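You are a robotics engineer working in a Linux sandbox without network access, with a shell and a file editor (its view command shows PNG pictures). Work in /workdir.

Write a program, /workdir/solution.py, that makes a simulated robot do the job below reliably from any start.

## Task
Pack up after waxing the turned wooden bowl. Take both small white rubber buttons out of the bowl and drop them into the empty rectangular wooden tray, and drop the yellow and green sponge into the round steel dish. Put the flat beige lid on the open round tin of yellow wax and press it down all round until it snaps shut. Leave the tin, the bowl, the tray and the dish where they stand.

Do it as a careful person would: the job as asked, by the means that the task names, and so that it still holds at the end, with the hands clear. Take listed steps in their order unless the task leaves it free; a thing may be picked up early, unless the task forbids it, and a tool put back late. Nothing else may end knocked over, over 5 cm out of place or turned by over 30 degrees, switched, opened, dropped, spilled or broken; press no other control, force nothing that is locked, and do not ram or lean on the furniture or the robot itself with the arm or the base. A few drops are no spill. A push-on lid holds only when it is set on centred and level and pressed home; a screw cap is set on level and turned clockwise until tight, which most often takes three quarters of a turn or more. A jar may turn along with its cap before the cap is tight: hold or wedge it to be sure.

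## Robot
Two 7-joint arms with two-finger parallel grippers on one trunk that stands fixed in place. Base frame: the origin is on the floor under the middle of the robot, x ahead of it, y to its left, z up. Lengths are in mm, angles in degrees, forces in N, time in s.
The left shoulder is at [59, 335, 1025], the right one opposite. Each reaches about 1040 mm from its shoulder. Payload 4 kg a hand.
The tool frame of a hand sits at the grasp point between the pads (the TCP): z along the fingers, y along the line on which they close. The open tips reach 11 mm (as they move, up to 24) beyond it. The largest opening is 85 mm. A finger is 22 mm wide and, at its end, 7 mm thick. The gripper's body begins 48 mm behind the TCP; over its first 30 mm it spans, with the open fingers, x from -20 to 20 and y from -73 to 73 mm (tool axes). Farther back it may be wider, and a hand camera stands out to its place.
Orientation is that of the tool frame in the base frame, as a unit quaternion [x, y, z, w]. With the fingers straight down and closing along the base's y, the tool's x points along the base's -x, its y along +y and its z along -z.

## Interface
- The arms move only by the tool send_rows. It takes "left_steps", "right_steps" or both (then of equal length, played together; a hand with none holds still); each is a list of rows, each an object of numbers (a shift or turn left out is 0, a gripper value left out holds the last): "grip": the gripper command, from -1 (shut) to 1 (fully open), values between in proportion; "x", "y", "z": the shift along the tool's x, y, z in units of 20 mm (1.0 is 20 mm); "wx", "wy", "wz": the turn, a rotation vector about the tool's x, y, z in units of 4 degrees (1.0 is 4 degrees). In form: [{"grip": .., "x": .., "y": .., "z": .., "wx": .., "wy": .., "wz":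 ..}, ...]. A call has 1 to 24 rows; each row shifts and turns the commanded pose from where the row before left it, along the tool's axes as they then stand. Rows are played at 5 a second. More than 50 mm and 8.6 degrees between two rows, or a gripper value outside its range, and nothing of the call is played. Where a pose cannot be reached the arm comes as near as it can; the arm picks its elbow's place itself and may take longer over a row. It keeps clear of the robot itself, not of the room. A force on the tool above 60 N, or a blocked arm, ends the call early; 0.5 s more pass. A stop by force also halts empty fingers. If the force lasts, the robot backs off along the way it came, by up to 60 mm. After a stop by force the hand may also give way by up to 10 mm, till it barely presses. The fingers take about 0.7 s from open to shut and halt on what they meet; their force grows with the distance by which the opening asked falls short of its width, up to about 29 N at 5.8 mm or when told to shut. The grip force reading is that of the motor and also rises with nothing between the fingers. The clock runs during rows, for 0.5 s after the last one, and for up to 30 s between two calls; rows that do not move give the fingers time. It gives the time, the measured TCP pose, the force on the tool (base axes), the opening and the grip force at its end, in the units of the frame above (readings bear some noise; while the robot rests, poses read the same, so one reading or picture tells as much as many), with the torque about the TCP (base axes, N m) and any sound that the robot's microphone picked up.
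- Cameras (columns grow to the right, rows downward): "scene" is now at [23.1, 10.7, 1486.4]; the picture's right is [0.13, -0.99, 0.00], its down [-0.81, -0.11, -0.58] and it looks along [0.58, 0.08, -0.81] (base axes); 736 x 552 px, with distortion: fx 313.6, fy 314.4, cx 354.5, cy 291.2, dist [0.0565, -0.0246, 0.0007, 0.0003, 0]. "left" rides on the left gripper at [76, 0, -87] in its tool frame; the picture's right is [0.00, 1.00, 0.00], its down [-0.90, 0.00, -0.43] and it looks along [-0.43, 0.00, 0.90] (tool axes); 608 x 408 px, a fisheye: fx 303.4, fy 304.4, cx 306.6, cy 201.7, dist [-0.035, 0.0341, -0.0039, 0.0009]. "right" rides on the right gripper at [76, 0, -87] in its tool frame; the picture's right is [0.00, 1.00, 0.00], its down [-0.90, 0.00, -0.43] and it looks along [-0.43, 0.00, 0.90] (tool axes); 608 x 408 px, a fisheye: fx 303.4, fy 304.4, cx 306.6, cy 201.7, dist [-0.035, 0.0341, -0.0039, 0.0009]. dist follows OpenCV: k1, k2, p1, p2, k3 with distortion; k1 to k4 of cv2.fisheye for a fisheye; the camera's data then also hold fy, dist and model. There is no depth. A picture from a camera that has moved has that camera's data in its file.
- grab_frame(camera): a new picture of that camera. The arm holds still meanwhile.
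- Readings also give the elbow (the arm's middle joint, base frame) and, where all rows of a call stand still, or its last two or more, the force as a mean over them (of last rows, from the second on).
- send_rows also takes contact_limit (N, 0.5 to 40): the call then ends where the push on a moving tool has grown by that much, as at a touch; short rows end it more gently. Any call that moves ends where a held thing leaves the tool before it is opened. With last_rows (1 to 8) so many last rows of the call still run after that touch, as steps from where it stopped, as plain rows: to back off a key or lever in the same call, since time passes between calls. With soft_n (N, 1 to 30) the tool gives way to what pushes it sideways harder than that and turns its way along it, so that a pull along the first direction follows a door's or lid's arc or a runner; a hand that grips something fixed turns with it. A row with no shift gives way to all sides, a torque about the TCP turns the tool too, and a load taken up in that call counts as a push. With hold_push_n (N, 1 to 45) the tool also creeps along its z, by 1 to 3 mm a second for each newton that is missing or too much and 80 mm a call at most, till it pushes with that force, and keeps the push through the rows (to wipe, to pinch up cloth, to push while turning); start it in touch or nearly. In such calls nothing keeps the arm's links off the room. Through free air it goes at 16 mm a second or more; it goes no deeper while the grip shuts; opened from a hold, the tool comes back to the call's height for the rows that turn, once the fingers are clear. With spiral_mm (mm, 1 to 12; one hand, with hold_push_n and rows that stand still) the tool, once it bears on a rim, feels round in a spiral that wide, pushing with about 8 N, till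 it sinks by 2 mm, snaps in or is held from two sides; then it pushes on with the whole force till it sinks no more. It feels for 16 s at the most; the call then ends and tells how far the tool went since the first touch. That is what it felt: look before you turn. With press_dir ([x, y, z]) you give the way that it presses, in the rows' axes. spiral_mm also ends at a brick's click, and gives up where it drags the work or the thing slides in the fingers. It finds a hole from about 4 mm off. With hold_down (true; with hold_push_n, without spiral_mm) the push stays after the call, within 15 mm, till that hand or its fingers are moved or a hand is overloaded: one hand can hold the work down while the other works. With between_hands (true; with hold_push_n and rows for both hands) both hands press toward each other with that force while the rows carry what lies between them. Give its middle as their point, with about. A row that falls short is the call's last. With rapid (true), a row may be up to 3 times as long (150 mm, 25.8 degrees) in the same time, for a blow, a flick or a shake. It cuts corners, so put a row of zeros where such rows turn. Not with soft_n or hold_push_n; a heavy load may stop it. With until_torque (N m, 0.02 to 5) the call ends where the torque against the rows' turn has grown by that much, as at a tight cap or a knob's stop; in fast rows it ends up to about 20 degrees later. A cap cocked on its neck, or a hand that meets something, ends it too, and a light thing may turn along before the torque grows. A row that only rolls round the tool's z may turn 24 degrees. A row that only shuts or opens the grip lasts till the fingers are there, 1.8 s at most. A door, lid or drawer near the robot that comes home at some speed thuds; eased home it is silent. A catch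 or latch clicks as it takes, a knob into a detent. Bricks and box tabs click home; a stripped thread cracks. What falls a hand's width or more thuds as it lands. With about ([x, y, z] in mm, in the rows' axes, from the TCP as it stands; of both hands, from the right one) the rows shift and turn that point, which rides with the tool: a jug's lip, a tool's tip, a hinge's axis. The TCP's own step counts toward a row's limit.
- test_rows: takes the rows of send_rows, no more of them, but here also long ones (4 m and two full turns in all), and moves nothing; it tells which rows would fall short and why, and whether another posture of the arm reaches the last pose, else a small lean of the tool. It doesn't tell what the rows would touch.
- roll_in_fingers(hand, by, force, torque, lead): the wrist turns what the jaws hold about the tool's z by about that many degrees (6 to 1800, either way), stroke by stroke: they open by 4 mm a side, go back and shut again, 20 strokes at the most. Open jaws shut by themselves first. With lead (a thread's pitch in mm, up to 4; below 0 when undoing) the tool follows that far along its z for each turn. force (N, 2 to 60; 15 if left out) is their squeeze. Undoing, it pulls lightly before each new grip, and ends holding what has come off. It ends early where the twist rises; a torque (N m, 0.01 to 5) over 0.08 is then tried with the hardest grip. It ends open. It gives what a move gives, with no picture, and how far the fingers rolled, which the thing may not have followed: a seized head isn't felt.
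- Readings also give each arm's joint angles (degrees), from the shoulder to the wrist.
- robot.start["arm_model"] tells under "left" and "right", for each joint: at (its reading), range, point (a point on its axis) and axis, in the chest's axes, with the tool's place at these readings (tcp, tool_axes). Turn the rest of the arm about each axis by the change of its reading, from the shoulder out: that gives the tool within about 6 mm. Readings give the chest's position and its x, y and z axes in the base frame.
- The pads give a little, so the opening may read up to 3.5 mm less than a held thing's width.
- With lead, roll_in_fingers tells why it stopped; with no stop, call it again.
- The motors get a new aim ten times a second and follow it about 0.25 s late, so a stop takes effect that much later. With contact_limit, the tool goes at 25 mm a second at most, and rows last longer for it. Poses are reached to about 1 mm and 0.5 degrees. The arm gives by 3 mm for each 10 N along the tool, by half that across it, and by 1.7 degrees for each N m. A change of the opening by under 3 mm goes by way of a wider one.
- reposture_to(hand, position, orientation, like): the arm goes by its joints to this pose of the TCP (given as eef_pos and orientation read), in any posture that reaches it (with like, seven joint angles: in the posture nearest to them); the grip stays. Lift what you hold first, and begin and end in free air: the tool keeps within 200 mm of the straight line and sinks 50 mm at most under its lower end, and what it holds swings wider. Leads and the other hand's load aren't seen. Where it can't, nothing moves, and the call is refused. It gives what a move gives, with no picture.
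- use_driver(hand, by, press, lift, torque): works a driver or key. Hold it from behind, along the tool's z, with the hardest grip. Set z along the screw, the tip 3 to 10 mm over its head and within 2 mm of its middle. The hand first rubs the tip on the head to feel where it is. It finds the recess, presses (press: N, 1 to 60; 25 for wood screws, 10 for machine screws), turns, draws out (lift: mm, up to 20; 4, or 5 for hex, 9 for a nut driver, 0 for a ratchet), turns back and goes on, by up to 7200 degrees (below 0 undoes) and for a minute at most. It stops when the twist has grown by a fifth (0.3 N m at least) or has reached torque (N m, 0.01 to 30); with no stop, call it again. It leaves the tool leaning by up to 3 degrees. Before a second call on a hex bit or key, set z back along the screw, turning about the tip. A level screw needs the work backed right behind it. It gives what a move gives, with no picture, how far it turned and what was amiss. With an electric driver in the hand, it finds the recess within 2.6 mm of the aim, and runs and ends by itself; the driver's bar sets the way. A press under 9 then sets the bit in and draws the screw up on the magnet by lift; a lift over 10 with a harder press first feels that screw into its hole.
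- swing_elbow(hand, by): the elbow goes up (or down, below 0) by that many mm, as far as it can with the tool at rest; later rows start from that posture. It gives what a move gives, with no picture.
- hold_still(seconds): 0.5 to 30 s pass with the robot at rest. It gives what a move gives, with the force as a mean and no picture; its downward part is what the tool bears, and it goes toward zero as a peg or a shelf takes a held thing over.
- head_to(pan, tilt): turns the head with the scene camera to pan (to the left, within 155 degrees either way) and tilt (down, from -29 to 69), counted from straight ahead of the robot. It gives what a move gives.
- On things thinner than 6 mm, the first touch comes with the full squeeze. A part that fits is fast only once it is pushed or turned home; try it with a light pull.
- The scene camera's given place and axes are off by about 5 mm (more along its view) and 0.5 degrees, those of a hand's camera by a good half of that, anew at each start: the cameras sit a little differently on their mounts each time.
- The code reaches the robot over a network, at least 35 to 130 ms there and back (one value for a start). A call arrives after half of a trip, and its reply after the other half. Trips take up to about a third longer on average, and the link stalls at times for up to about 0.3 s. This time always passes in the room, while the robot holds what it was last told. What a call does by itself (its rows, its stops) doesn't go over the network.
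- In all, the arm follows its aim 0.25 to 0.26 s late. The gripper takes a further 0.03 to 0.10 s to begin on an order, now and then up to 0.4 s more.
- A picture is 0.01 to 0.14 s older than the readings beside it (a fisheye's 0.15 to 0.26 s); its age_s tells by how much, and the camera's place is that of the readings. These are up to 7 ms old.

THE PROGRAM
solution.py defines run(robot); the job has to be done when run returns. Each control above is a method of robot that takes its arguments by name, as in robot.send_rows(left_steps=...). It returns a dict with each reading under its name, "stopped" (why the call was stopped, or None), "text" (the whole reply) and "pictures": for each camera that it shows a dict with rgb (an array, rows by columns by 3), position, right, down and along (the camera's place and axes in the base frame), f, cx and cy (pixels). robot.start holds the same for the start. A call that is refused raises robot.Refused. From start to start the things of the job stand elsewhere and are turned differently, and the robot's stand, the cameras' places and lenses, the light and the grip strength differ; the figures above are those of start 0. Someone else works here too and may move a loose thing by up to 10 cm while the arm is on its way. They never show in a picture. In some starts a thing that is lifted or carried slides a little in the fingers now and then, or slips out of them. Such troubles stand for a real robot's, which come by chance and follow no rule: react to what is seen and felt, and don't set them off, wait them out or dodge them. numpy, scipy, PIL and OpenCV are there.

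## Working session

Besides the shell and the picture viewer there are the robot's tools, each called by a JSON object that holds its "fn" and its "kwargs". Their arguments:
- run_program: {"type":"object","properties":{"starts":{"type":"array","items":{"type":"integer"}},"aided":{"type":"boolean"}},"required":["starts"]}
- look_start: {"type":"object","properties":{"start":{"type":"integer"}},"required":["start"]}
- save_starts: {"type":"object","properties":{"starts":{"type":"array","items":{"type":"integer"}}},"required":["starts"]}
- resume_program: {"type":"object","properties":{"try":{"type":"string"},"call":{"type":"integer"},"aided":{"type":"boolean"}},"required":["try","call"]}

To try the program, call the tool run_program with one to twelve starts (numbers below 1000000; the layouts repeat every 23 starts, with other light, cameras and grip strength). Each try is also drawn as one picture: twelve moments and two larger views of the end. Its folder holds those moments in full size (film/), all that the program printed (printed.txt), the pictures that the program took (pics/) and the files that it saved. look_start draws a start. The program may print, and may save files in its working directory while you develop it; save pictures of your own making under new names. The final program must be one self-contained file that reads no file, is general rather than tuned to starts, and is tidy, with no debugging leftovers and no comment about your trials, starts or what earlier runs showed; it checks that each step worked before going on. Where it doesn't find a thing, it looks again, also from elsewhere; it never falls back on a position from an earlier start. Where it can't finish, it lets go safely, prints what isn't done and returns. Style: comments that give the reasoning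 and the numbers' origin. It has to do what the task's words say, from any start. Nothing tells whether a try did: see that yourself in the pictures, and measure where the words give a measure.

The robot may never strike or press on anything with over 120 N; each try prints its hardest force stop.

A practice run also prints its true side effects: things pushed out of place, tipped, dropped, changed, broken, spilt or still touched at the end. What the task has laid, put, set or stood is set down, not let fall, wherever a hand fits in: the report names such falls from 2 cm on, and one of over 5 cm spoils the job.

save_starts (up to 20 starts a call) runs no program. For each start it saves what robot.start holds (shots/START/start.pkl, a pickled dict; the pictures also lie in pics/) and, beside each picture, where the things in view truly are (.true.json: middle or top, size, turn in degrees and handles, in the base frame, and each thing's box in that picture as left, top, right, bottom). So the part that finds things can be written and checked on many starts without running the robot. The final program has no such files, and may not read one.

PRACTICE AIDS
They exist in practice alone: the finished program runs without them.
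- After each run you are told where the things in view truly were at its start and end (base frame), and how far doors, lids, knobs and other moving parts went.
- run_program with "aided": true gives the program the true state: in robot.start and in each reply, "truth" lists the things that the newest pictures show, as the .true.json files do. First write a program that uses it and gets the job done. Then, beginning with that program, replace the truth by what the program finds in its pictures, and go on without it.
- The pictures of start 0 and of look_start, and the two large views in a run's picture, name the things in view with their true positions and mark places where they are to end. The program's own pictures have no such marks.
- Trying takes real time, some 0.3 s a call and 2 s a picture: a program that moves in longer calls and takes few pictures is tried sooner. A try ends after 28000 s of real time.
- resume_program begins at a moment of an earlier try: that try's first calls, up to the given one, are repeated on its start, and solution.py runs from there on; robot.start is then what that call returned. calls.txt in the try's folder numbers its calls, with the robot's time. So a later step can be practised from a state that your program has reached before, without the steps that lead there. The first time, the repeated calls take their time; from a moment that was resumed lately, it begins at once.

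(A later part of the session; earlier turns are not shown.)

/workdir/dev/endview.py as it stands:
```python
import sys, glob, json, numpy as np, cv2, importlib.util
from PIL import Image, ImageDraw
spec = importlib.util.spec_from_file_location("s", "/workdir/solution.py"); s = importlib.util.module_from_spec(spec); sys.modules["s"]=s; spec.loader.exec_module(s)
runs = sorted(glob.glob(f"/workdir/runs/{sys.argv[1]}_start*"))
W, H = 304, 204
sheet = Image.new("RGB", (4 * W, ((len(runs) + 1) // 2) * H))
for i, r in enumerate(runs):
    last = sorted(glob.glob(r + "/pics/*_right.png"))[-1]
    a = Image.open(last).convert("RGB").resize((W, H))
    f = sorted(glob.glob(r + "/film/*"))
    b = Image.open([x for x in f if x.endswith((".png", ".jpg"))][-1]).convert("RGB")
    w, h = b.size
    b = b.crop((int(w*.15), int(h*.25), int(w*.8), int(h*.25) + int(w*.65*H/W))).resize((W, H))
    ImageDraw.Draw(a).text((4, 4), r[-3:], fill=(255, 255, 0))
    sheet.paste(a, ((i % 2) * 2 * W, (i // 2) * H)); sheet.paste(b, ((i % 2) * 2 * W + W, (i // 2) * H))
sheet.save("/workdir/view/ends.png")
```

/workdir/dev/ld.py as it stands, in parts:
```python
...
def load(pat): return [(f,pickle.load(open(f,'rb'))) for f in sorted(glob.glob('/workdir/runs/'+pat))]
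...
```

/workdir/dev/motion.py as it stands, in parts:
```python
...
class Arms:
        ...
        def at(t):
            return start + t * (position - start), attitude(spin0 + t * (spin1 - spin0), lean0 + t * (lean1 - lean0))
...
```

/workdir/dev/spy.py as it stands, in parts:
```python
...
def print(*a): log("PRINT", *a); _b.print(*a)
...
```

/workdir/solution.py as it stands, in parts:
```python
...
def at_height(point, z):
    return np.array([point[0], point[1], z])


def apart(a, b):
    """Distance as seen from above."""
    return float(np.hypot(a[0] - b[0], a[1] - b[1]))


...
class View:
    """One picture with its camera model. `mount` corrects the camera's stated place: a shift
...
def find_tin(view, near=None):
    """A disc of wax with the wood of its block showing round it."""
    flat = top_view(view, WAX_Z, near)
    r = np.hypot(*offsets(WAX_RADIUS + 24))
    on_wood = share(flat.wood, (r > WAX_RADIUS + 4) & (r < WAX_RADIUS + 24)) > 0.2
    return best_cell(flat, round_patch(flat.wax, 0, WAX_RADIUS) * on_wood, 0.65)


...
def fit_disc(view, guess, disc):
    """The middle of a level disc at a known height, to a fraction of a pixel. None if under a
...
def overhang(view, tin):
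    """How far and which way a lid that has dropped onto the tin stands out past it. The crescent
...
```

```bash
cd /workdir && python3 - <<'E'
import sys, json, glob, numpy as np, importlib.util
from PIL import Image
spec = importlib.util.spec_from_file_location("s", "/workdir/solution.py"); s = importlib.util.module_from_spec(spec); sys.modules["s"]=s; spec.loader.exec_module(s)
res=[]
for r in sorted(glob.glob("/workdir/runs/054_start*")):
    for f in sorted(glob.glob(r+"/pics/*_right.json"))[1:13]:
        j=json.load(open(f)); j["rgb"]=np.array(Image.open(f[:-4]+"png").convert("RGB"))
        v=s.View(j); t=s.find_tin(v,s.at_height(v.eye,939.))
        if not t or s.apart(t.at,v.eye)>45: continue
        c=s.fit_disc(v,t.at,s.WAX_DISC)
        if c is not None: res.append(s.overhang(v,c)[0])
print(len(res), np.round(sorted(res)[-6:],1))
E
```

```text
33 [0. 0. 0. 0. 0. 0.]
```

{"fn": "run_program", "kwargs": {"starts": [201,202,203,204,205,206,207,208,209,210,211,217]}}

```text
start 201: the program ran to its end; ended at 341 s after 240 calls; force stops 0; side effects: none; picture: runs/064_start201/film.png
truly, at the start (base frame, mm): tin of beeswax polish middle [684.0, -179.0, 927.0], turned -156.0 degrees; rubber gripping button middle [778.0, 80.0, 874.0], turned -90.0 degrees; button tray middle [609.0, 329.0, 863.0], turned -93.0 degrees; rubber gripping button middle [822.0, 80.0, 874.0], turned -90.0 degrees; waxing sponge middle [800.0, 32.0, 870.0]; steel parts dish middle [871.0, -207.0, 873.0], turned 179.0 degrees; cherry bowl blank middle [680.0, -200.0, 882.0], turned -90.0 degrees; wax tin lid middle [630.0, -390.0, 855.0], turned -90.0 degrees
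truly, at the end (base frame, mm): tin of beeswax polish middle [685.0, -178.0, 927.0], turned -156.0 degrees; rubber gripping button middle [608.0, 298.0, 872.0], turned -24.0 degrees; button tray middle [610.0, 329.0, 863.0], turned -93.0 degrees; rubber gripping button middle [599.0, 353.0, 864.0], turned -31.0 degrees; waxing sponge middle [869.0, -206.0, 867.0]; steel parts dish middle [871.0, -207.0, 873.0], turned 179.0 degrees; drilled plywood strip middle [650.0, -650.0, 858.0], turned -90.0 degrees
truly, parts that move: tool drawer slides from 0 (shut) to 330 (open) mm: 0 at the start, 0 to 0 on the way, 0 at the end; third plywood jaw slides from 0 (shut) to 18 (open) mm: 0 at the start, 0 to 0 on the way, 0 at the end; fourth plywood jaw slides from 0 (shut) to 18 (open) mm: -0 at the start, -0 to -0 on the way, -0 at the end; fixings drawer slides from 0 (shut) to 330 (open) mm: 0 at the start, 0 to 0 on the way, 0 at the end; second plywood jaw slides from 0 (shut) to 18 (open) mm: 0 at the start, 0 to 0 on the way, 0 at the end; first plywood jaw slides from 0 (shut) to 18 (open) mm: 0 at the start, 0 to 0 on the way, 0 at the end; press ram slides from 0 (shut) to 29 (open) mm: 0 at the start, 0 to 0 on the way, 0 at the end; finishing drawer slides from 0 (shut) to 330 (open) mm: 0 at the start, 0 to 0 on the way, 0 at the end

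start 202: the program ran to its end; ended at 342 s after 238 calls; force stops 0; side effects: none; picture: runs/064_start202/film.png
truly, at the start (base frame, mm): tin of beeswax polish middle [645.0, -151.0, 927.0], turned 65.0 degrees; rubber gripping button middle [728.0, 130.0, 874.0], turned -90.0 degrees; button tray middle [643.0, 482.0, 863.0], turned 144.0 degrees; rubber gripping button middle [772.0, 130.0, 874.0], turned -90.0 degrees; waxing sponge middle [750.0, 82.0, 870.0]; steel parts dish middle [818.0, -188.0, 873.0], turned 8.0 degrees; cherry bowl blank middle [630.0, -150.0, 882.0], turned -90.0 degrees; wax tin lid middle [580.0, -340.0, 855.0], turned -90.0 degrees
truly, at the end (base frame, mm): tin of beeswax polish middle [647.0, -149.0, 927.0], turned 65.0 degrees; rubber gripping button middle [672.0, 470.0, 872.0], turned 10.0 degrees; button tray middle [643.0, 482.0, 863.0], turned 144.0 degrees; rubber gripping button middle [617.0, 503.0, 872.0], turned 12.0 degrees; waxing sponge middle [823.0, -185.0, 867.0]; steel parts dish middle [818.0, -188.0, 873.0], turned 8.0 degrees; drilled plywood strip middle [600.0, -600.0, 858.0], turned -90.0 degrees
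truly, parts that move: tool drawer slides from 0 (shut) to 330 (open) mm: 0 at the start, 0 to 0 on the way, 0 at the end; third plywood jaw slides from 0 (shut) to 18 (open) mm: 0 at the start, 0 to 0 on the way, 0 at the end; fourth plywood jaw slides from 0 (shut) to 18 (open) mm: -0 at the start, -0 to -0 on the way, -0 at the end; press ram slides from 0 (shut) to 29 (open) mm: 0 at the start, 0 to 0 on the way, 0 at the end; fixings drawer slides from 0 (shut) to 330 (open) mm: 0 at the start, 0 to 0 on the way, 0 at the end; drill stop button slides from 0 (shut) to 3 (open) mm: -0 at the start, -0 to -0 on the way, -0 at the end; drill spindle turns from 0 (shut) to 360 (open) degrees: 0 at the start, 0 to 0 on the way, 0 at the end; drill table slides from 0 (shut) to 32 (open) mm: 0 at the start, 0 to 0 on the way, 0 at the end

start 203: the program ran to its end; ended at 345 s after 239 calls; force stops 0; side effects: none; picture: runs/064_start203/film.png
truly, at the start (base frame, mm): tin of beeswax polish middle [603.0, -205.0, 927.0], turned 12.0 degrees; rubber gripping button middle [678.0, 80.0, 874.0], turned -90.0 degrees; button tray middle [622.0, 301.0, 863.0], turned 175.0 degrees; rubber gripping button middle [722.0, 80.0, 874.0], turned -90.0 degrees; waxing sponge middle [700.0, 32.0, 870.0]; steel parts dish middle [783.0, -206.0, 873.0], turned 103.0 degrees; cherry bowl blank middle [580.0, -200.0, 882.0], turned -90.0 degrees; wax tin lid middle [530.0, -390.0, 855.0], turned -90.0 degrees; turned cherry bowl middle [700.0, 50.0, 882.0], turned -90.0 degrees; tool drawer middle [629.0, 0.0, 719.0], slid to 0.0 (shut 0.0, open 330.0)
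truly, at the end (base frame, mm): tin of beeswax polish middle [604.0, -204.0, 927.0], turned 13.0 degrees; rubber gripping button middle [653.0, 298.0, 872.0], turned -21.0 degrees; button tray middle [623.0, 301.0, 863.0], turned 175.0 degrees; rubber gripping button middle [589.0, 282.0, 864.0], turned -5.0 degrees; waxing sponge middle [785.0, -203.0, 867.0]; steel parts dish middle [783.0, -206.0, 873.0], turned 103.0 degrees; drilled plywood strip middle [550.0, -650.0, 858.0], turned -90.0 degrees
truly, parts that move: tool drawer slides from 0 (shut) to 330 (open) mm: 0 at the start, 0 to 0 on the way, 0 at the end; third plywood jaw slides from 0 (shut) to 18 (open) mm: 0 at the start, 0 to 0 on the way, 0 at the end; fourth plywood jaw slides from 0 (shut) to 18 (open) mm: -0 at the start, -0 to -0 on the way, -0 at the end; press ram slides from 0 (shut) to 29 (open) mm: 0 at the start, 0 to 0 on the way, 0 at the end; fixings drawer slides from 0 (shut) to 330 (open) mm: 0 at the start, 0 to 0 on the way, 0 at the end; second plywood jaw slides from 0 (shut) to 18 (open) mm: 0 at the start, 0 to 0 on the way, 0 at the end; drill table slides from 0 (shut) to 32 (open) mm: 0 at the start, 0 to 0 on the way, 0 at the end; drill stop button slides from 0 (shut) to 3 (open) mm: -0 at the start, -0 to -0 on the way, -0 at the end

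start 204: the program ran to its end; ended at 358 s after 244 calls; force stops 0; side effects: none; picture: runs/064_start204/film.png
truly, at the start (base frame, mm): tin of beeswax polish middle [617.0, -145.0, 927.0], turned 110.0 degrees; rubber gripping button middle [728.0, 130.0, 874.0], turned -90.0 degrees; button tray middle [622.0, 559.0, 863.0], turned -78.0 degrees; rubber gripping button middle [772.0, 130.0, 874.0], turned -90.0 degrees; waxing sponge middle [750.0, 82.0, 870.0]; steel parts dish middle [824.0, -152.0, 873.0], turned 168.0 degrees; drilled plywood strip middle [600.0, -600.0, 858.0], turned -90.0 degrees; turned cherry bowl middle [750.0, 100.0, 882.0], turned -90.0 degrees
truly, at the end (base frame, mm): tin of beeswax polish middle [618.0, -144.0, 927.0], turned 110.0 degrees; rubber gripping button middle [630.0, 531.0, 872.0], turned 6.0 degrees; button tray middle [622.0, 559.0, 863.0], turned -78.0 degrees; rubber gripping button middle [613.0, 592.0, 872.0], turned 21.0 degrees; waxing sponge middle [828.0, -155.0, 867.0]; steel parts dish middle [824.0, -152.0, 873.0], turned 168.0 degrees; drilled plywood strip middle [600.0, -600.0, 858.0], turned -90.0 degrees
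truly, parts that move: tool drawer slides from 0 (shut) to 330 (open) mm: 0 at the start, 0 to 0 on the way, 0 at the end; third plywood jaw slides from 0 (shut) to 18 (open) mm: 0 at the start, 0 to 0 on the way, 0 at the end; fourth plywood jaw slides from 0 (shut) to 18 (open) mm: -0 at the start, -0 to -0 on the way, -0 at the end; fixings drawer slides from 0 (shut) to 330 (open) mm: 0 at the start, 0 to 0 on the way, 0 at the end; drill stop button slides from 0 (shut) to 3 (open) mm: -0 at the start, -0 to -0 on the way, -0 at the end; drill spindle turns from 0 (shut) to 360 (open) degrees: 0 at the start, 0 to 0 on the way, 0 at the end; drill start button slides from 0 (shut) to 3 (open) mm: -0 at the start, -0 to -0 on the way, -0 at the end; drill table slides from 0 (shut) to 32 (open) mm: 0 at the start, 0 to 0 on the way, 0 at the end

start 205: the program ran to its end; ended at 365 s after 265 calls; force stops 0; side effects: none; picture: runs/064_start205/film.png
truly, at the start (base frame, mm): tin of beeswax polish middle [555.0, -100.0, 927.0], turned -90.0 degrees; rubber gripping button middle [678.0, 180.0, 874.0], turned -90.0 degrees; button tray middle [540.0, 400.0, 863.0], turned -179.0 degrees; rubber gripping button middle [722.0, 180.0, 874.0], turned -90.0 degrees; waxing sponge middle [700.0, 132.0, 870.0]; steel parts dish middle [780.0, -120.0, 873.0], turned -90.0 degrees; cherry bowl blank middle [580.0, -100.0, 882.0], turned -90.0 degrees; wax tin lid middle [530.0, -290.0, 855.0], turned -90.0 degrees
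truly, at the end (base frame, mm): tin of beeswax polish middle [559.0, -100.0, 927.0], turned -90.0 degrees; rubber gripping button middle [511.0, 399.0, 872.0], turned -8.0 degrees; button tray middle [540.0, 400.0, 863.0], turned -179.0 degrees; rubber gripping button middle [569.0, 401.0, 872.0], turned -150.0 degrees; waxing sponge middle [781.0, -125.0, 867.0]; steel parts dish middle [780.0, -120.0, 873.0], turned -90.0 degrees; drilled plywood strip middle [550.0, -550.0, 858.0], turned -90.0 degrees
truly, parts that move: tool drawer slides from 0 (shut) to 330 (open) mm: 0 at the start, 0 to 0 on the way, 0 at the end; third plywood jaw slides from 0 (shut) to 18 (open) mm: 0 at the start, 0 to 0 on the way, 0 at the end; fourth plywood jaw slides from 0 (shut) to 18 (open) mm: -0 at the start, -0 to -0 on the way, -0 at the end; fixings drawer slides from 0 (shut) to 330 (open) mm: 0 at the start, 0 to 0 on the way, 0 at the end; second plywood jaw slides from 0 (shut) to 18 (open) mm: 0 at the start, 0 to 0 on the way, 0 at the end; first plywood jaw slides from 0 (shut) to 18 (open) mm: 0 at the start, 0 to 0 on the way, 0 at the end; press ram slides from 0 (shut) to 29 (open) mm: 0 at the start, 0 to 0 on the way, 0 at the end; finishing drawer slides from 0 (shut) to 330 (open) mm: 0 at the start, 0 to 0 on the way, 0 at the end

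start 206: the program ran to its end; ended at 359 s after 245 calls; force stops 0; side effects: none; picture: runs/064_start206/film.png
truly, at the start (base frame, mm): tin of beeswax polish middle [622.0, -135.0, 927.0], turned 6.0 degrees; rubber gripping button middle [728.0, 130.0, 874.0], turned -90.0 degrees; button tray middle [557.0, 377.0, 863.0], turned 97.0 degrees; rubber gripping button middle [772.0, 130.0, 874.0], turned -90.0 degrees; waxing sponge middle [750.0, 82.0, 870.0]; steel parts dish middle [830.0, -170.0, 873.0], turned -90.0 degrees; cherry bowl blank middle [630.0, -150.0, 882.0], turned -90.0 degrees; wax tin lid middle [580.0, -340.0, 855.0], turned -90.0 degrees; turned cherry bowl middle [750.0, 100.0, 882.0], turned -90.0 degrees
truly, at the end (base frame, mm): tin of beeswax polish middle [623.0, -133.0, 927.0], turned 6.0 degrees; rubber gripping button middle [561.0, 347.0, 872.0], turned -2.0 degrees; button tray middle [557.0, 377.0, 863.0], turned 97.0 degrees; rubber gripping button middle [554.0, 408.0, 872.0], turned 4.0 degrees; waxing sponge middle [835.0, -170.0, 867.0]; steel parts dish middle [830.0, -170.0, 873.0], turned -90.0 degrees; drilled plywood strip middle [600.0, -600.0, 858.0], turned -90.0 degrees
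truly, parts that move: tool drawer slides from 0 (shut) to 330 (open) mm: 0 at the start, 0 to 0 on the way, 0 at the end; third plywood jaw slides from 0 (shut) to 18 (open) mm: 0 at the start, 0 to 0 on the way, 0 at the end; fourth plywood jaw slides from 0 (shut) to 18 (open) mm: -0 at the start, -0 to -0 on the way, -0 at the end; fixings drawer slides from 0 (shut) to 330 (open) mm: 0 at the start, 0 to 0 on the way, 0 at the end; second plywood jaw slides from 0 (shut) to 18 (open) mm: 0 at the start, 0 to 0 on the way, 0 at the end; first plywood jaw slides from 0 (shut) to 18 (open) mm: 0 at the start, 0 to 0 on the way, 0 at the end; press ram slides from 0 (shut) to 29 (open) mm: 0 at the start, 0 to 0 on the way, 0 at the end; finishing drawer slides from 0 (shut) to 330 (open) mm: 0 at the start, 0 to 0 on the way, 0 at the end

start 207: the program ran to its end; ended at 347 s after 242 calls; force stops 0; side effects: none; picture: runs/064_start207/film.png
truly, at the start (base frame, mm): tin of beeswax polish middle [584.0, -123.0, 927.0], turned -99.0 degrees; rubber gripping button middle [678.0, 180.0, 874.0], turned -90.0 degrees; button tray middle [581.0, 534.0, 863.0], turned 89.0 degrees; rubber gripping button middle [722.0, 180.0, 874.0], turned -90.0 degrees; waxing sponge middle [700.0, 132.0, 870.0]; steel parts dish middle [771.0, -133.0, 873.0], turned -115.0 degrees; cherry bowl blank middle [580.0, -100.0, 882.0], turned -90.0 degrees; wax tin lid middle [530.0, -290.0, 855.0], turned -90.0 degrees; drilled plywood strip middle [735.0, -350.0, 858.0], turned -94.0 degrees; turned cherry bowl middle [700.0, 150.0, 882.0], turned -90.0 degrees
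truly, at the end (base frame, mm): tin of beeswax polish middle [588.0, -121.0, 927.0], turned -99.0 degrees; rubber gripping button middle [582.0, 504.0, 872.0], turned 2.0 degrees; button tray middle [581.0, 534.0, 863.0], turned 89.0 degrees; rubber gripping button middle [586.0, 567.0, 872.0], turned -133.0 degrees; waxing sponge middle [772.0, -133.0, 867.0]; steel parts dish middle [771.0, -133.0, 873.0], turned -115.0 degrees; drilled plywood strip middle [550.0, -550.0, 858.0], turned -90.0 degrees
truly, parts that move: press ram slides from 0 (shut) to 29 (open) mm: 0 at the start, 0 to 0 on the way, 0 at the end; tool drawer slides from 0 (shut) to 330 (open) mm: 0 at the start, 0 to 0 on the way, 0 at the end; fourth plywood jaw slides from 0 (shut) to 18 (open) mm: -0 at the start, -0 to -0 on the way, -0 at the end; third plywood jaw slides from 0 (shut) to 18 (open) mm: 0 at the start, 0 to 0 on the way, 0 at the end; slotted anvil plate turns from 0 (shut) to 270 (open) degrees: 0 at the start, 0 to 0 on the way, 0 at the end; fixings drawer slides from 0 (shut) to 330 (open) mm: 0 at the start, 0 to 0 on the way, 0 at the end; drill stop button slides from 0 (shut) to 3 (open) mm: -0 at the start, -0 to -0 on the way, -0 at the end; drill spindle turns from 0 (shut) to 360 (open) degrees: 0 at the start, 0 to 0 on the way, 0 at the end

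start 208: the program ran to its end; ended at 350 s after 242 calls; force stops 0; side effects: none; picture: runs/064_start208/film.png
truly, at the start (base frame, mm): tin of beeswax polish middle [663.0, -154.0, 927.0], turned -178.0 degrees; rubber gripping button middle [778.0, 130.0, 874.0], turned -90.0 degrees; button tray middle [601.0, 391.0, 863.0], turned -70.0 degrees; rubber gripping button middle [822.0, 130.0, 874.0], turned -90.0 degrees; waxing sponge middle [800.0, 82.0, 870.0]; steel parts dish middle [880.0, -170.0, 873.0], turned -90.0 degrees; drilled plywood strip middle [650.0, -600.0, 858.0], turned -90.0 degrees
truly, at the end (base frame, mm): tin of beeswax polish middle [664.0, -153.0, 927.0], turned -177.0 degrees; rubber gripping button middle [612.0, 367.0, 872.0], turned -11.0 degrees; button tray middle [601.0, 391.0, 863.0], turned -70.0 degrees; rubber gripping button middle [594.0, 407.0, 864.0], turned 9.0 degrees; waxing sponge middle [881.0, -170.0, 867.0]; steel parts dish middle [880.0, -170.0, 873.0], turned -90.0 degrees; drilled plywood strip middle [650.0, -600.0, 858.0], turned -90.0 degrees
truly, parts that move: tool drawer slides from 0 (shut) to 330 (open) mm: 0 at the start, 0 to 0 on the way, 0 at the end; third plywood jaw slides from 0 (shut) to 18 (open) mm: 0 at the start, 0 to 0 on the way, 0 at the end; fourth plywood jaw slides from 0 (shut) to 18 (open) mm: -0 at the start, -0 to -0 on the way, -0 at the end; fixings drawer slides from 0 (shut) to 330 (open) mm: 0 at the start, 0 to 0 on the way, 0 at the end; second plywood jaw slides from 0 (shut) to 18 (open) mm: 0 at the start, 0 to 0 on the way, 0 at the end; first plywood jaw slides from 0 (shut) to 18 (open) mm: 0 at the start, 0 to 0 on the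 way, 0 at the end; press ram slides from 0 (shut) to 29 (open) mm: 0 at the start, 0 to 0 on the way, 0 at the end; finishing drawer slides from 0 (shut) to 330 (open) mm: 0 at the start, 0 to 0 on the way, 0 at the end

start 209: the program ran to its end; ended at 340 s after 236 calls; force stops 0; side effects: none; picture: runs/064_start209/film.png
truly, at the start (base frame, mm): tin of beeswax polish middle [645.0, -148.0, 927.0], turned 96.0 degrees; rubber gripping button middle [728.0, 130.0, 874.0], turned -90.0 degrees; button tray middle [641.0, 402.0, 863.0], turned 91.0 degrees; rubber gripping button middle [772.0, 130.0, 874.0], turned -90.0 degrees; waxing sponge middle [750.0, 82.0, 870.0]; steel parts dish middle [802.0, -113.0, 873.0], turned -90.0 degrees; cherry bowl blank middle [630.0, -150.0, 882.0], turned -90.0 degrees; wax tin lid middle [580.0, -340.0, 855.0], turned -90.0 degrees; turned cherry bowl middle [750.0, 100.0, 882.0], turned -90.0 degrees
truly, at the end (base frame, mm): tin of beeswax polish middle [646.0, -146.0, 927.0], turned 96.0 degrees; rubber gripping button middle [641.0, 372.0, 872.0], turned -9.0 degrees; button tray middle [641.0, 402.0, 863.0], turned 91.0 degrees; rubber gripping button middle [641.0, 434.0, 872.0], turned 6.0 degrees; waxing sponge middle [801.0, -109.0, 867.0]; steel parts dish middle [802.0, -113.0, 873.0], turned -90.0 degrees; drilled plywood strip middle [600.0, -600.0, 858.0], turned -90.0 degrees
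truly, parts that move: tool drawer slides from 0 (shut) to 330 (open) mm: 0 at the start, 0 to 0 on the way, 0 at the end; third plywood jaw slides from 0 (shut) to 18 (open) mm: 0 at the start, 0 to 0 on the way, 0 at the end; fourth plywood jaw slides from 0 (shut) to 18 (open) mm: -0 at the start, -0 to -0 on the way, -0 at the end; press ram slides from 0 (shut) to 29 (open) mm: 0 at the start, 0 to 0 on the way, 0 at the end; fixings drawer slides from 0 (shut) to 330 (open) mm: 0 at the start, 0 to 0 on the way, 0 at the end; drill stop button slides from 0 (shut) to 3 (open) mm: -0 at the start, -0 to -0 on the way, -0 at the end; drill spindle turns from 0 (shut) to 360 (open) degrees: 0 at the start, 0 to 0 on the way, 0 at the end; drill table slides from 0 (shut) to 32 (open) mm: 0 at the start, 0 to 0 on the way, 0 at the end

start 210: the program ran to its end; ended at 335 s after 243 calls; force stops 0; side effects: none; picture: runs/064_start210/film.png
truly, at the start (base frame, mm): tin of beeswax polish middle [609.0, -129.0, 927.0], turned -88.0 degrees; rubber gripping button middle [728.0, 130.0, 874.0], turned -90.0 degrees; button tray middle [627.0, 396.0, 863.0], turned 160.0 degrees; rubber gripping button middle [772.0, 130.0, 874.0], turned -90.0 degrees; waxing sponge middle [750.0, 82.0, 870.0]; steel parts dish middle [830.0, -170.0, 873.0], turned -90.0 degrees; cherry bowl blank middle [630.0, -150.0, 882.0], turned -90.0 degrees; wax tin lid middle [580.0, -340.0, 855.0], turned -90.0 degrees; turned cherry bowl middle [750.0, 100.0, 882.0], turned -90.0 degrees; tool drawer middle [679.0, 50.0, 719.0], slid to 0.0 (shut 0.0, open 330.0)
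truly, at the end (base frame, mm): tin of beeswax polish middle [610.0, -128.0, 927.0], turned -88.0 degrees; rubber gripping button middle [656.0, 384.0, 872.0], turned 2.0 degrees; button tray middle [628.0, 396.0, 863.0], turned 160.0 degrees; rubber gripping button middle [595.0, 407.0, 872.0], turned 3.0 degrees; waxing sponge middle [825.0, -170.0, 867.0]; steel parts dish middle [830.0, -170.0, 873.0], turned -90.0 degrees; drilled plywood strip middle [600.0, -600.0, 858.0], turned -90.0 degrees
truly, parts that move: tool drawer slides from 0 (shut) to 330 (open) mm: 0 at the start, 0 to 0 on the way, 0 at the end; third plywood jaw slides from 0 (shut) to 18 (open) mm: 0 at the start, 0 to 0 on the way, 0 at the end; fourth plywood jaw slides from 0 (shut) to 18 (open) mm: -0 at the start, -0 to -0 on the way, -0 at the end; fixings drawer slides from 0 (shut) to 330 (open) mm: 0 at the start, 0 to 0 on the way, 0 at the end; drill stop button slides from 0 (shut) to 3 (open) mm: -0 at the start, -0 to -0 on the way, -0 at the end; second plywood jaw slides from 0 (shut) to 18 (open) mm: 0 at the start, 0 to 0 on the way, 0 at the end; drill table slides from 0 (shut) to 32 (open) mm: 0 at the start, 0 to 0 on the way, 0 at the end; drill spindle turns from 0 (shut) to 360 (open) degrees: 0 at the start, 0 to 0 on the way, 0 at the end

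start 211: the program ran to its end; ended at 388 s after 265 calls; force stops 0; side effects: none; picture: runs/064_start211/film.png
truly, at the start (base frame, mm): tin of beeswax polish middle [674.0, -77.0, 927.0], turned 9.0 degrees; rubber gripping button middle [778.0, 180.0, 874.0], turned -90.0 degrees; button tray middle [635.0, 584.0, 863.0], turned -107.0 degrees; rubber gripping button middle [822.0, 180.0, 874.0], turned -90.0 degrees; waxing sponge middle [800.0, 132.0, 870.0]; steel parts dish middle [858.0, -71.0, 873.0], turned 81.0 degrees; cherry bowl blank middle [680.0, -100.0, 882.0], turned -90.0 degrees; wax tin lid middle [630.0, -290.0, 855.0], turned -90.0 degrees
truly, at the end (base frame, mm): tin of beeswax polish middle [680.0, -104.0, 927.0], turned 9.0 degrees; rubber gripping button middle [623.0, 553.0, 872.0], turned 4.0 degrees; button tray middle [635.0, 584.0, 863.0], turned -107.0 degrees; rubber gripping button middle [651.0, 596.0, 865.0], turned 23.0 degrees; waxing sponge middle [856.0, -67.0, 867.0]; steel parts dish middle [858.0, -71.0, 873.0], turned 81.0 degrees; drilled plywood strip middle [650.0, -550.0, 858.0], turned -90.0 degrees
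truly, parts that move: tool drawer slides from 0 (shut) to 330 (open) mm: 0 at the start, 0 to 0 on the way, 0 at the end; third plywood jaw slides from 0 (shut) to 18 (open) mm: 0 at the start, 0 to 0 on the way, 0 at the end; fourth plywood jaw slides from 0 (shut) to 18 (open) mm: -0 at the start, -0 to -0 on the way, -0 at the end; press ram slides from 0 (shut) to 29 (open) mm: 0 at the start, 0 to 0 on the way, 0 at the end; fixings drawer slides from 0 (shut) to 330 (open) mm: 0 at the start, 0 to 0 on the way, 0 at the end; drill stop button slides from 0 (shut) to 3 (open) mm: -0 at the start, -0 to -0 on the way, -0 at the end; second plywood jaw slides from 0 (shut) to 18 (open) mm: 0 at the start, 0 to 0 on the way, 0 at the end; first plywood jaw slides from 0 (shut) to 18 (open) mm: 0 at the start, 0 to 0 on the way, 0 at the end

start 217: the program ran to its end; ended at 367 s after 253 calls; force stops 0; side effects: none; picture: runs/064_start217/film.png
truly, at the start (base frame, mm): tin of beeswax polish middle [675.0, -82.0, 927.0], turned -27.0 degrees; rubber gripping button middle [778.0, 180.0, 874.0], turned -90.0 degrees; button tray middle [603.0, 400.0, 863.0], turned 83.0 degrees; rubber gripping button middle [822.0, 180.0, 874.0], turned -90.0 degrees; waxing sponge middle [800.0, 132.0, 870.0]; steel parts dish middle [882.0, -151.0, 873.0], turned 179.0 degrees; cherry bowl blank middle [680.0, -100.0, 882.0], turned -90.0 degrees; wax tin lid middle [630.0, -290.0, 855.0], turned -90.0 degrees
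truly, at the end (base frame, mm): tin of beeswax polish middle [678.0, -80.0, 927.0], turned -27.0 degrees; rubber gripping button middle [600.0, 372.0, 872.0], turned -14.0 degrees; button tray middle [604.0, 400.0, 863.0], turned 83.0 degrees; rubber gripping button middle [588.0, 420.0, 864.0], turned 36.0 degrees; waxing sponge middle [880.0, -151.0, 867.0]; steel parts dish middle [882.0, -151.0, 873.0], turned 179.0 degrees; drilled plywood strip middle [650.0, -550.0, 858.0], turned -90.0 degrees
truly, parts that move: tool drawer slides from 0 (shut) to 330 (open) mm: 0 at the start, 0 to 0 on the way, 0 at the end; third plywood jaw slides from 0 (shut) to 18 (open) mm: 0 at the start, 0 to 0 on the way, 0 at the end; fourth plywood jaw slides from 0 (shut) to 18 (open) mm: -0 at the start, -0 to -0 on the way, -0 at the end; fixings drawer slides from 0 (shut) to 330 (open) mm: 0 at the start, 0 to 0 on the way, 0 at the end; second plywood jaw slides from 0 (shut) to 18 (open) mm: 0 at the start, 0 to 0 on the way, 0 at the end; first plywood jaw slides from 0 (shut) to 18 (open) mm: 0 at the start, 0 to 0 on the way, 0 at the end; press ram slides from 0 (shut) to 29 (open) mm: 0 at the start, 0 to 0 on the way, 0 at the end; finishing drawer slides from 0 (shut) to 330 (open) mm: 0 at the start, 0 to 0 on the way, 0 at the end
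```

```bash
cd /workdir && cat runs/064_start*/printed.txt | wc -c; python3 dev/endview.py 064; cat > dev/tintrack.py <<'E'
import sys, json, glob, numpy as np, importlib.util
from PIL import Image
spec = importlib.util.spec_from_file_location("s", "/workdir/solution.py"); s = importlib.util.module_from_spec(spec); sys.modules["s"]=s; spec.loader.exec_module(s)
r=sys.argv[1]; near=np.array([float(sys.argv[2]),float(sys.argv[3]),939.])
for f in sorted(glob.glob(r+"/pics/*.json"))[3:36]:
    j=json.load(open(f)); j["rgb"]=np.array(Image.open(f[:-4]+"png").convert("RGB"))
    v=s.View(j); t=s.find_tin(v,near)
    if t and (s.apart(t.at,v.eye)<150 or "scene" in f): print(f.split("/")[-1][:-5], t.at[:2], "camera z", round(v.eye[2]))
E
python3 dev/tintrack.py runs/064_start211 674 -77
```

```text
0
007_scene [650. -59.] camera z 1506
012_left [672. -79.] camera z 1198
016_left [672. -77.] camera z 1126
021_left [ 678. -109.] camera z 1096
025_left [ 676. -107.] camera z 1117
029_left [ 678. -107.] camera z 1126
033_left [ 676. -107.] camera z 1198
036_left [ 676. -107.] camera z 1124
041_left [ 676. -109.] camera z 1095
046_left [ 676. -109.] camera z 1118
050_left [ 678. -109.] camera z 1123
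144_right [ 678. -107.] camera z 1199
147_right [ 676. -107.] camera z 1128
152_right [ 680. -107.] camera z 1097
156_right [ 678. -107.] camera z 1119
160_right [ 680. -105.] camera z 1128
163_right [ 682. -107.] camera z 1144
```

View /workdir/view/ends.png

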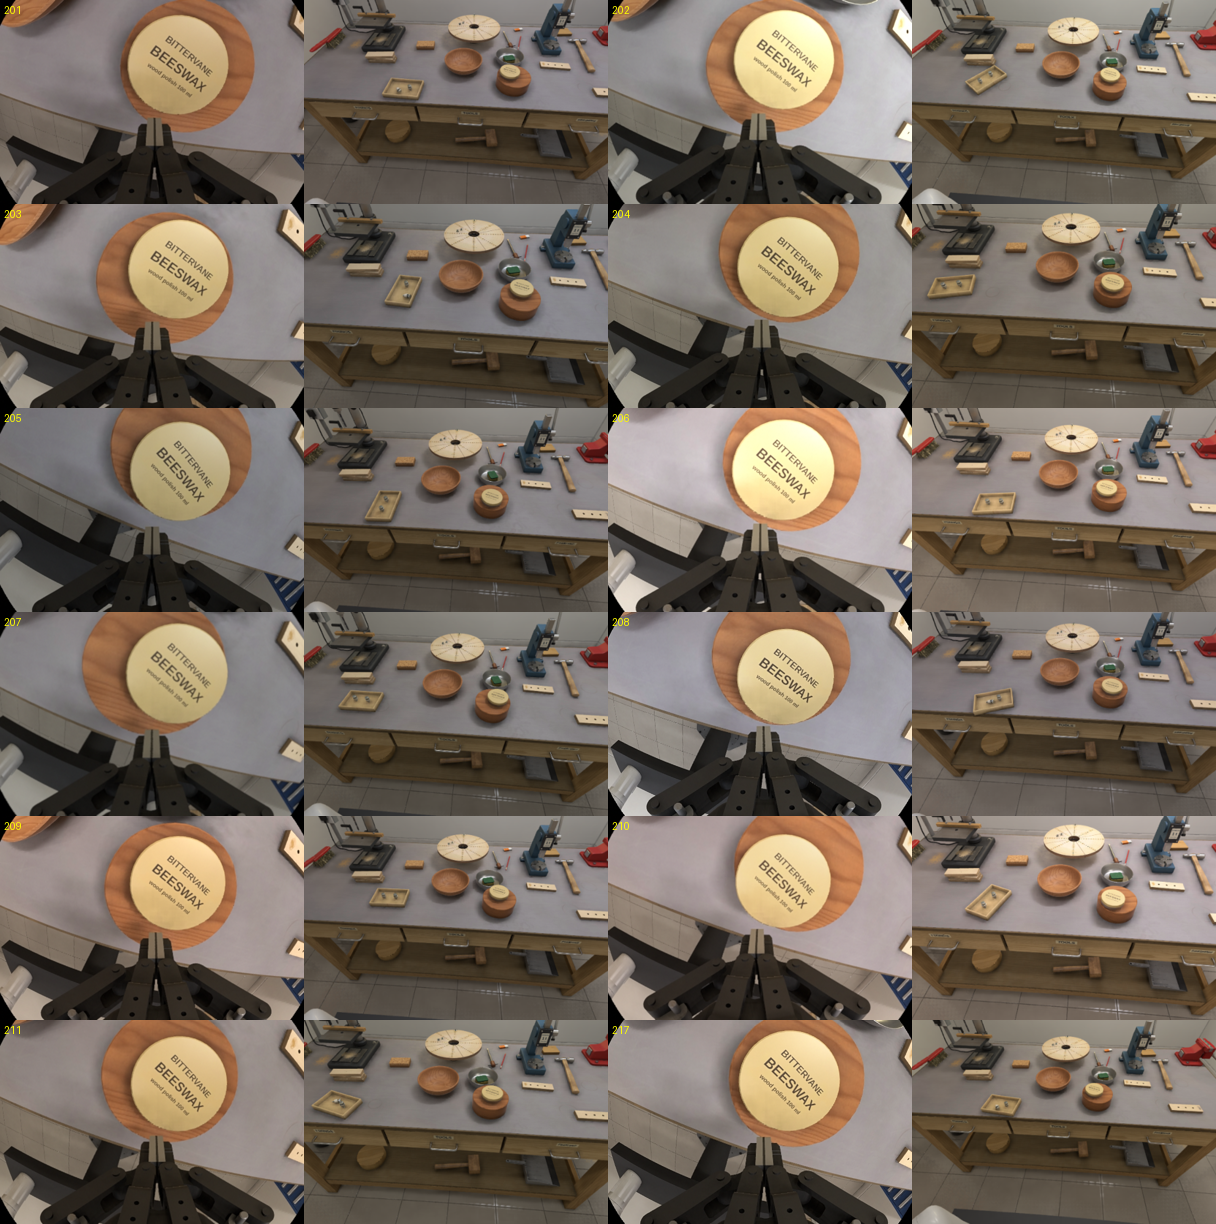

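```bash
cd /workdir && md5sum solution.py bak/final_candidate5.py && wc -l solution.py && ls runs | tail -14
```

```text
0d2d24549dbe573d2178f5dc53aa1a8c  solution.py
0d2d24549dbe573d2178f5dc53aa1a8c  bak/final_candidate5.py
1442 solution.py
062_start194
063_start194
064_start201
064_start202
064_start203
064_start204
064_start205
064_start206
064_start207
064_start208
064_start209
064_start210
064_start211
064_start217
```

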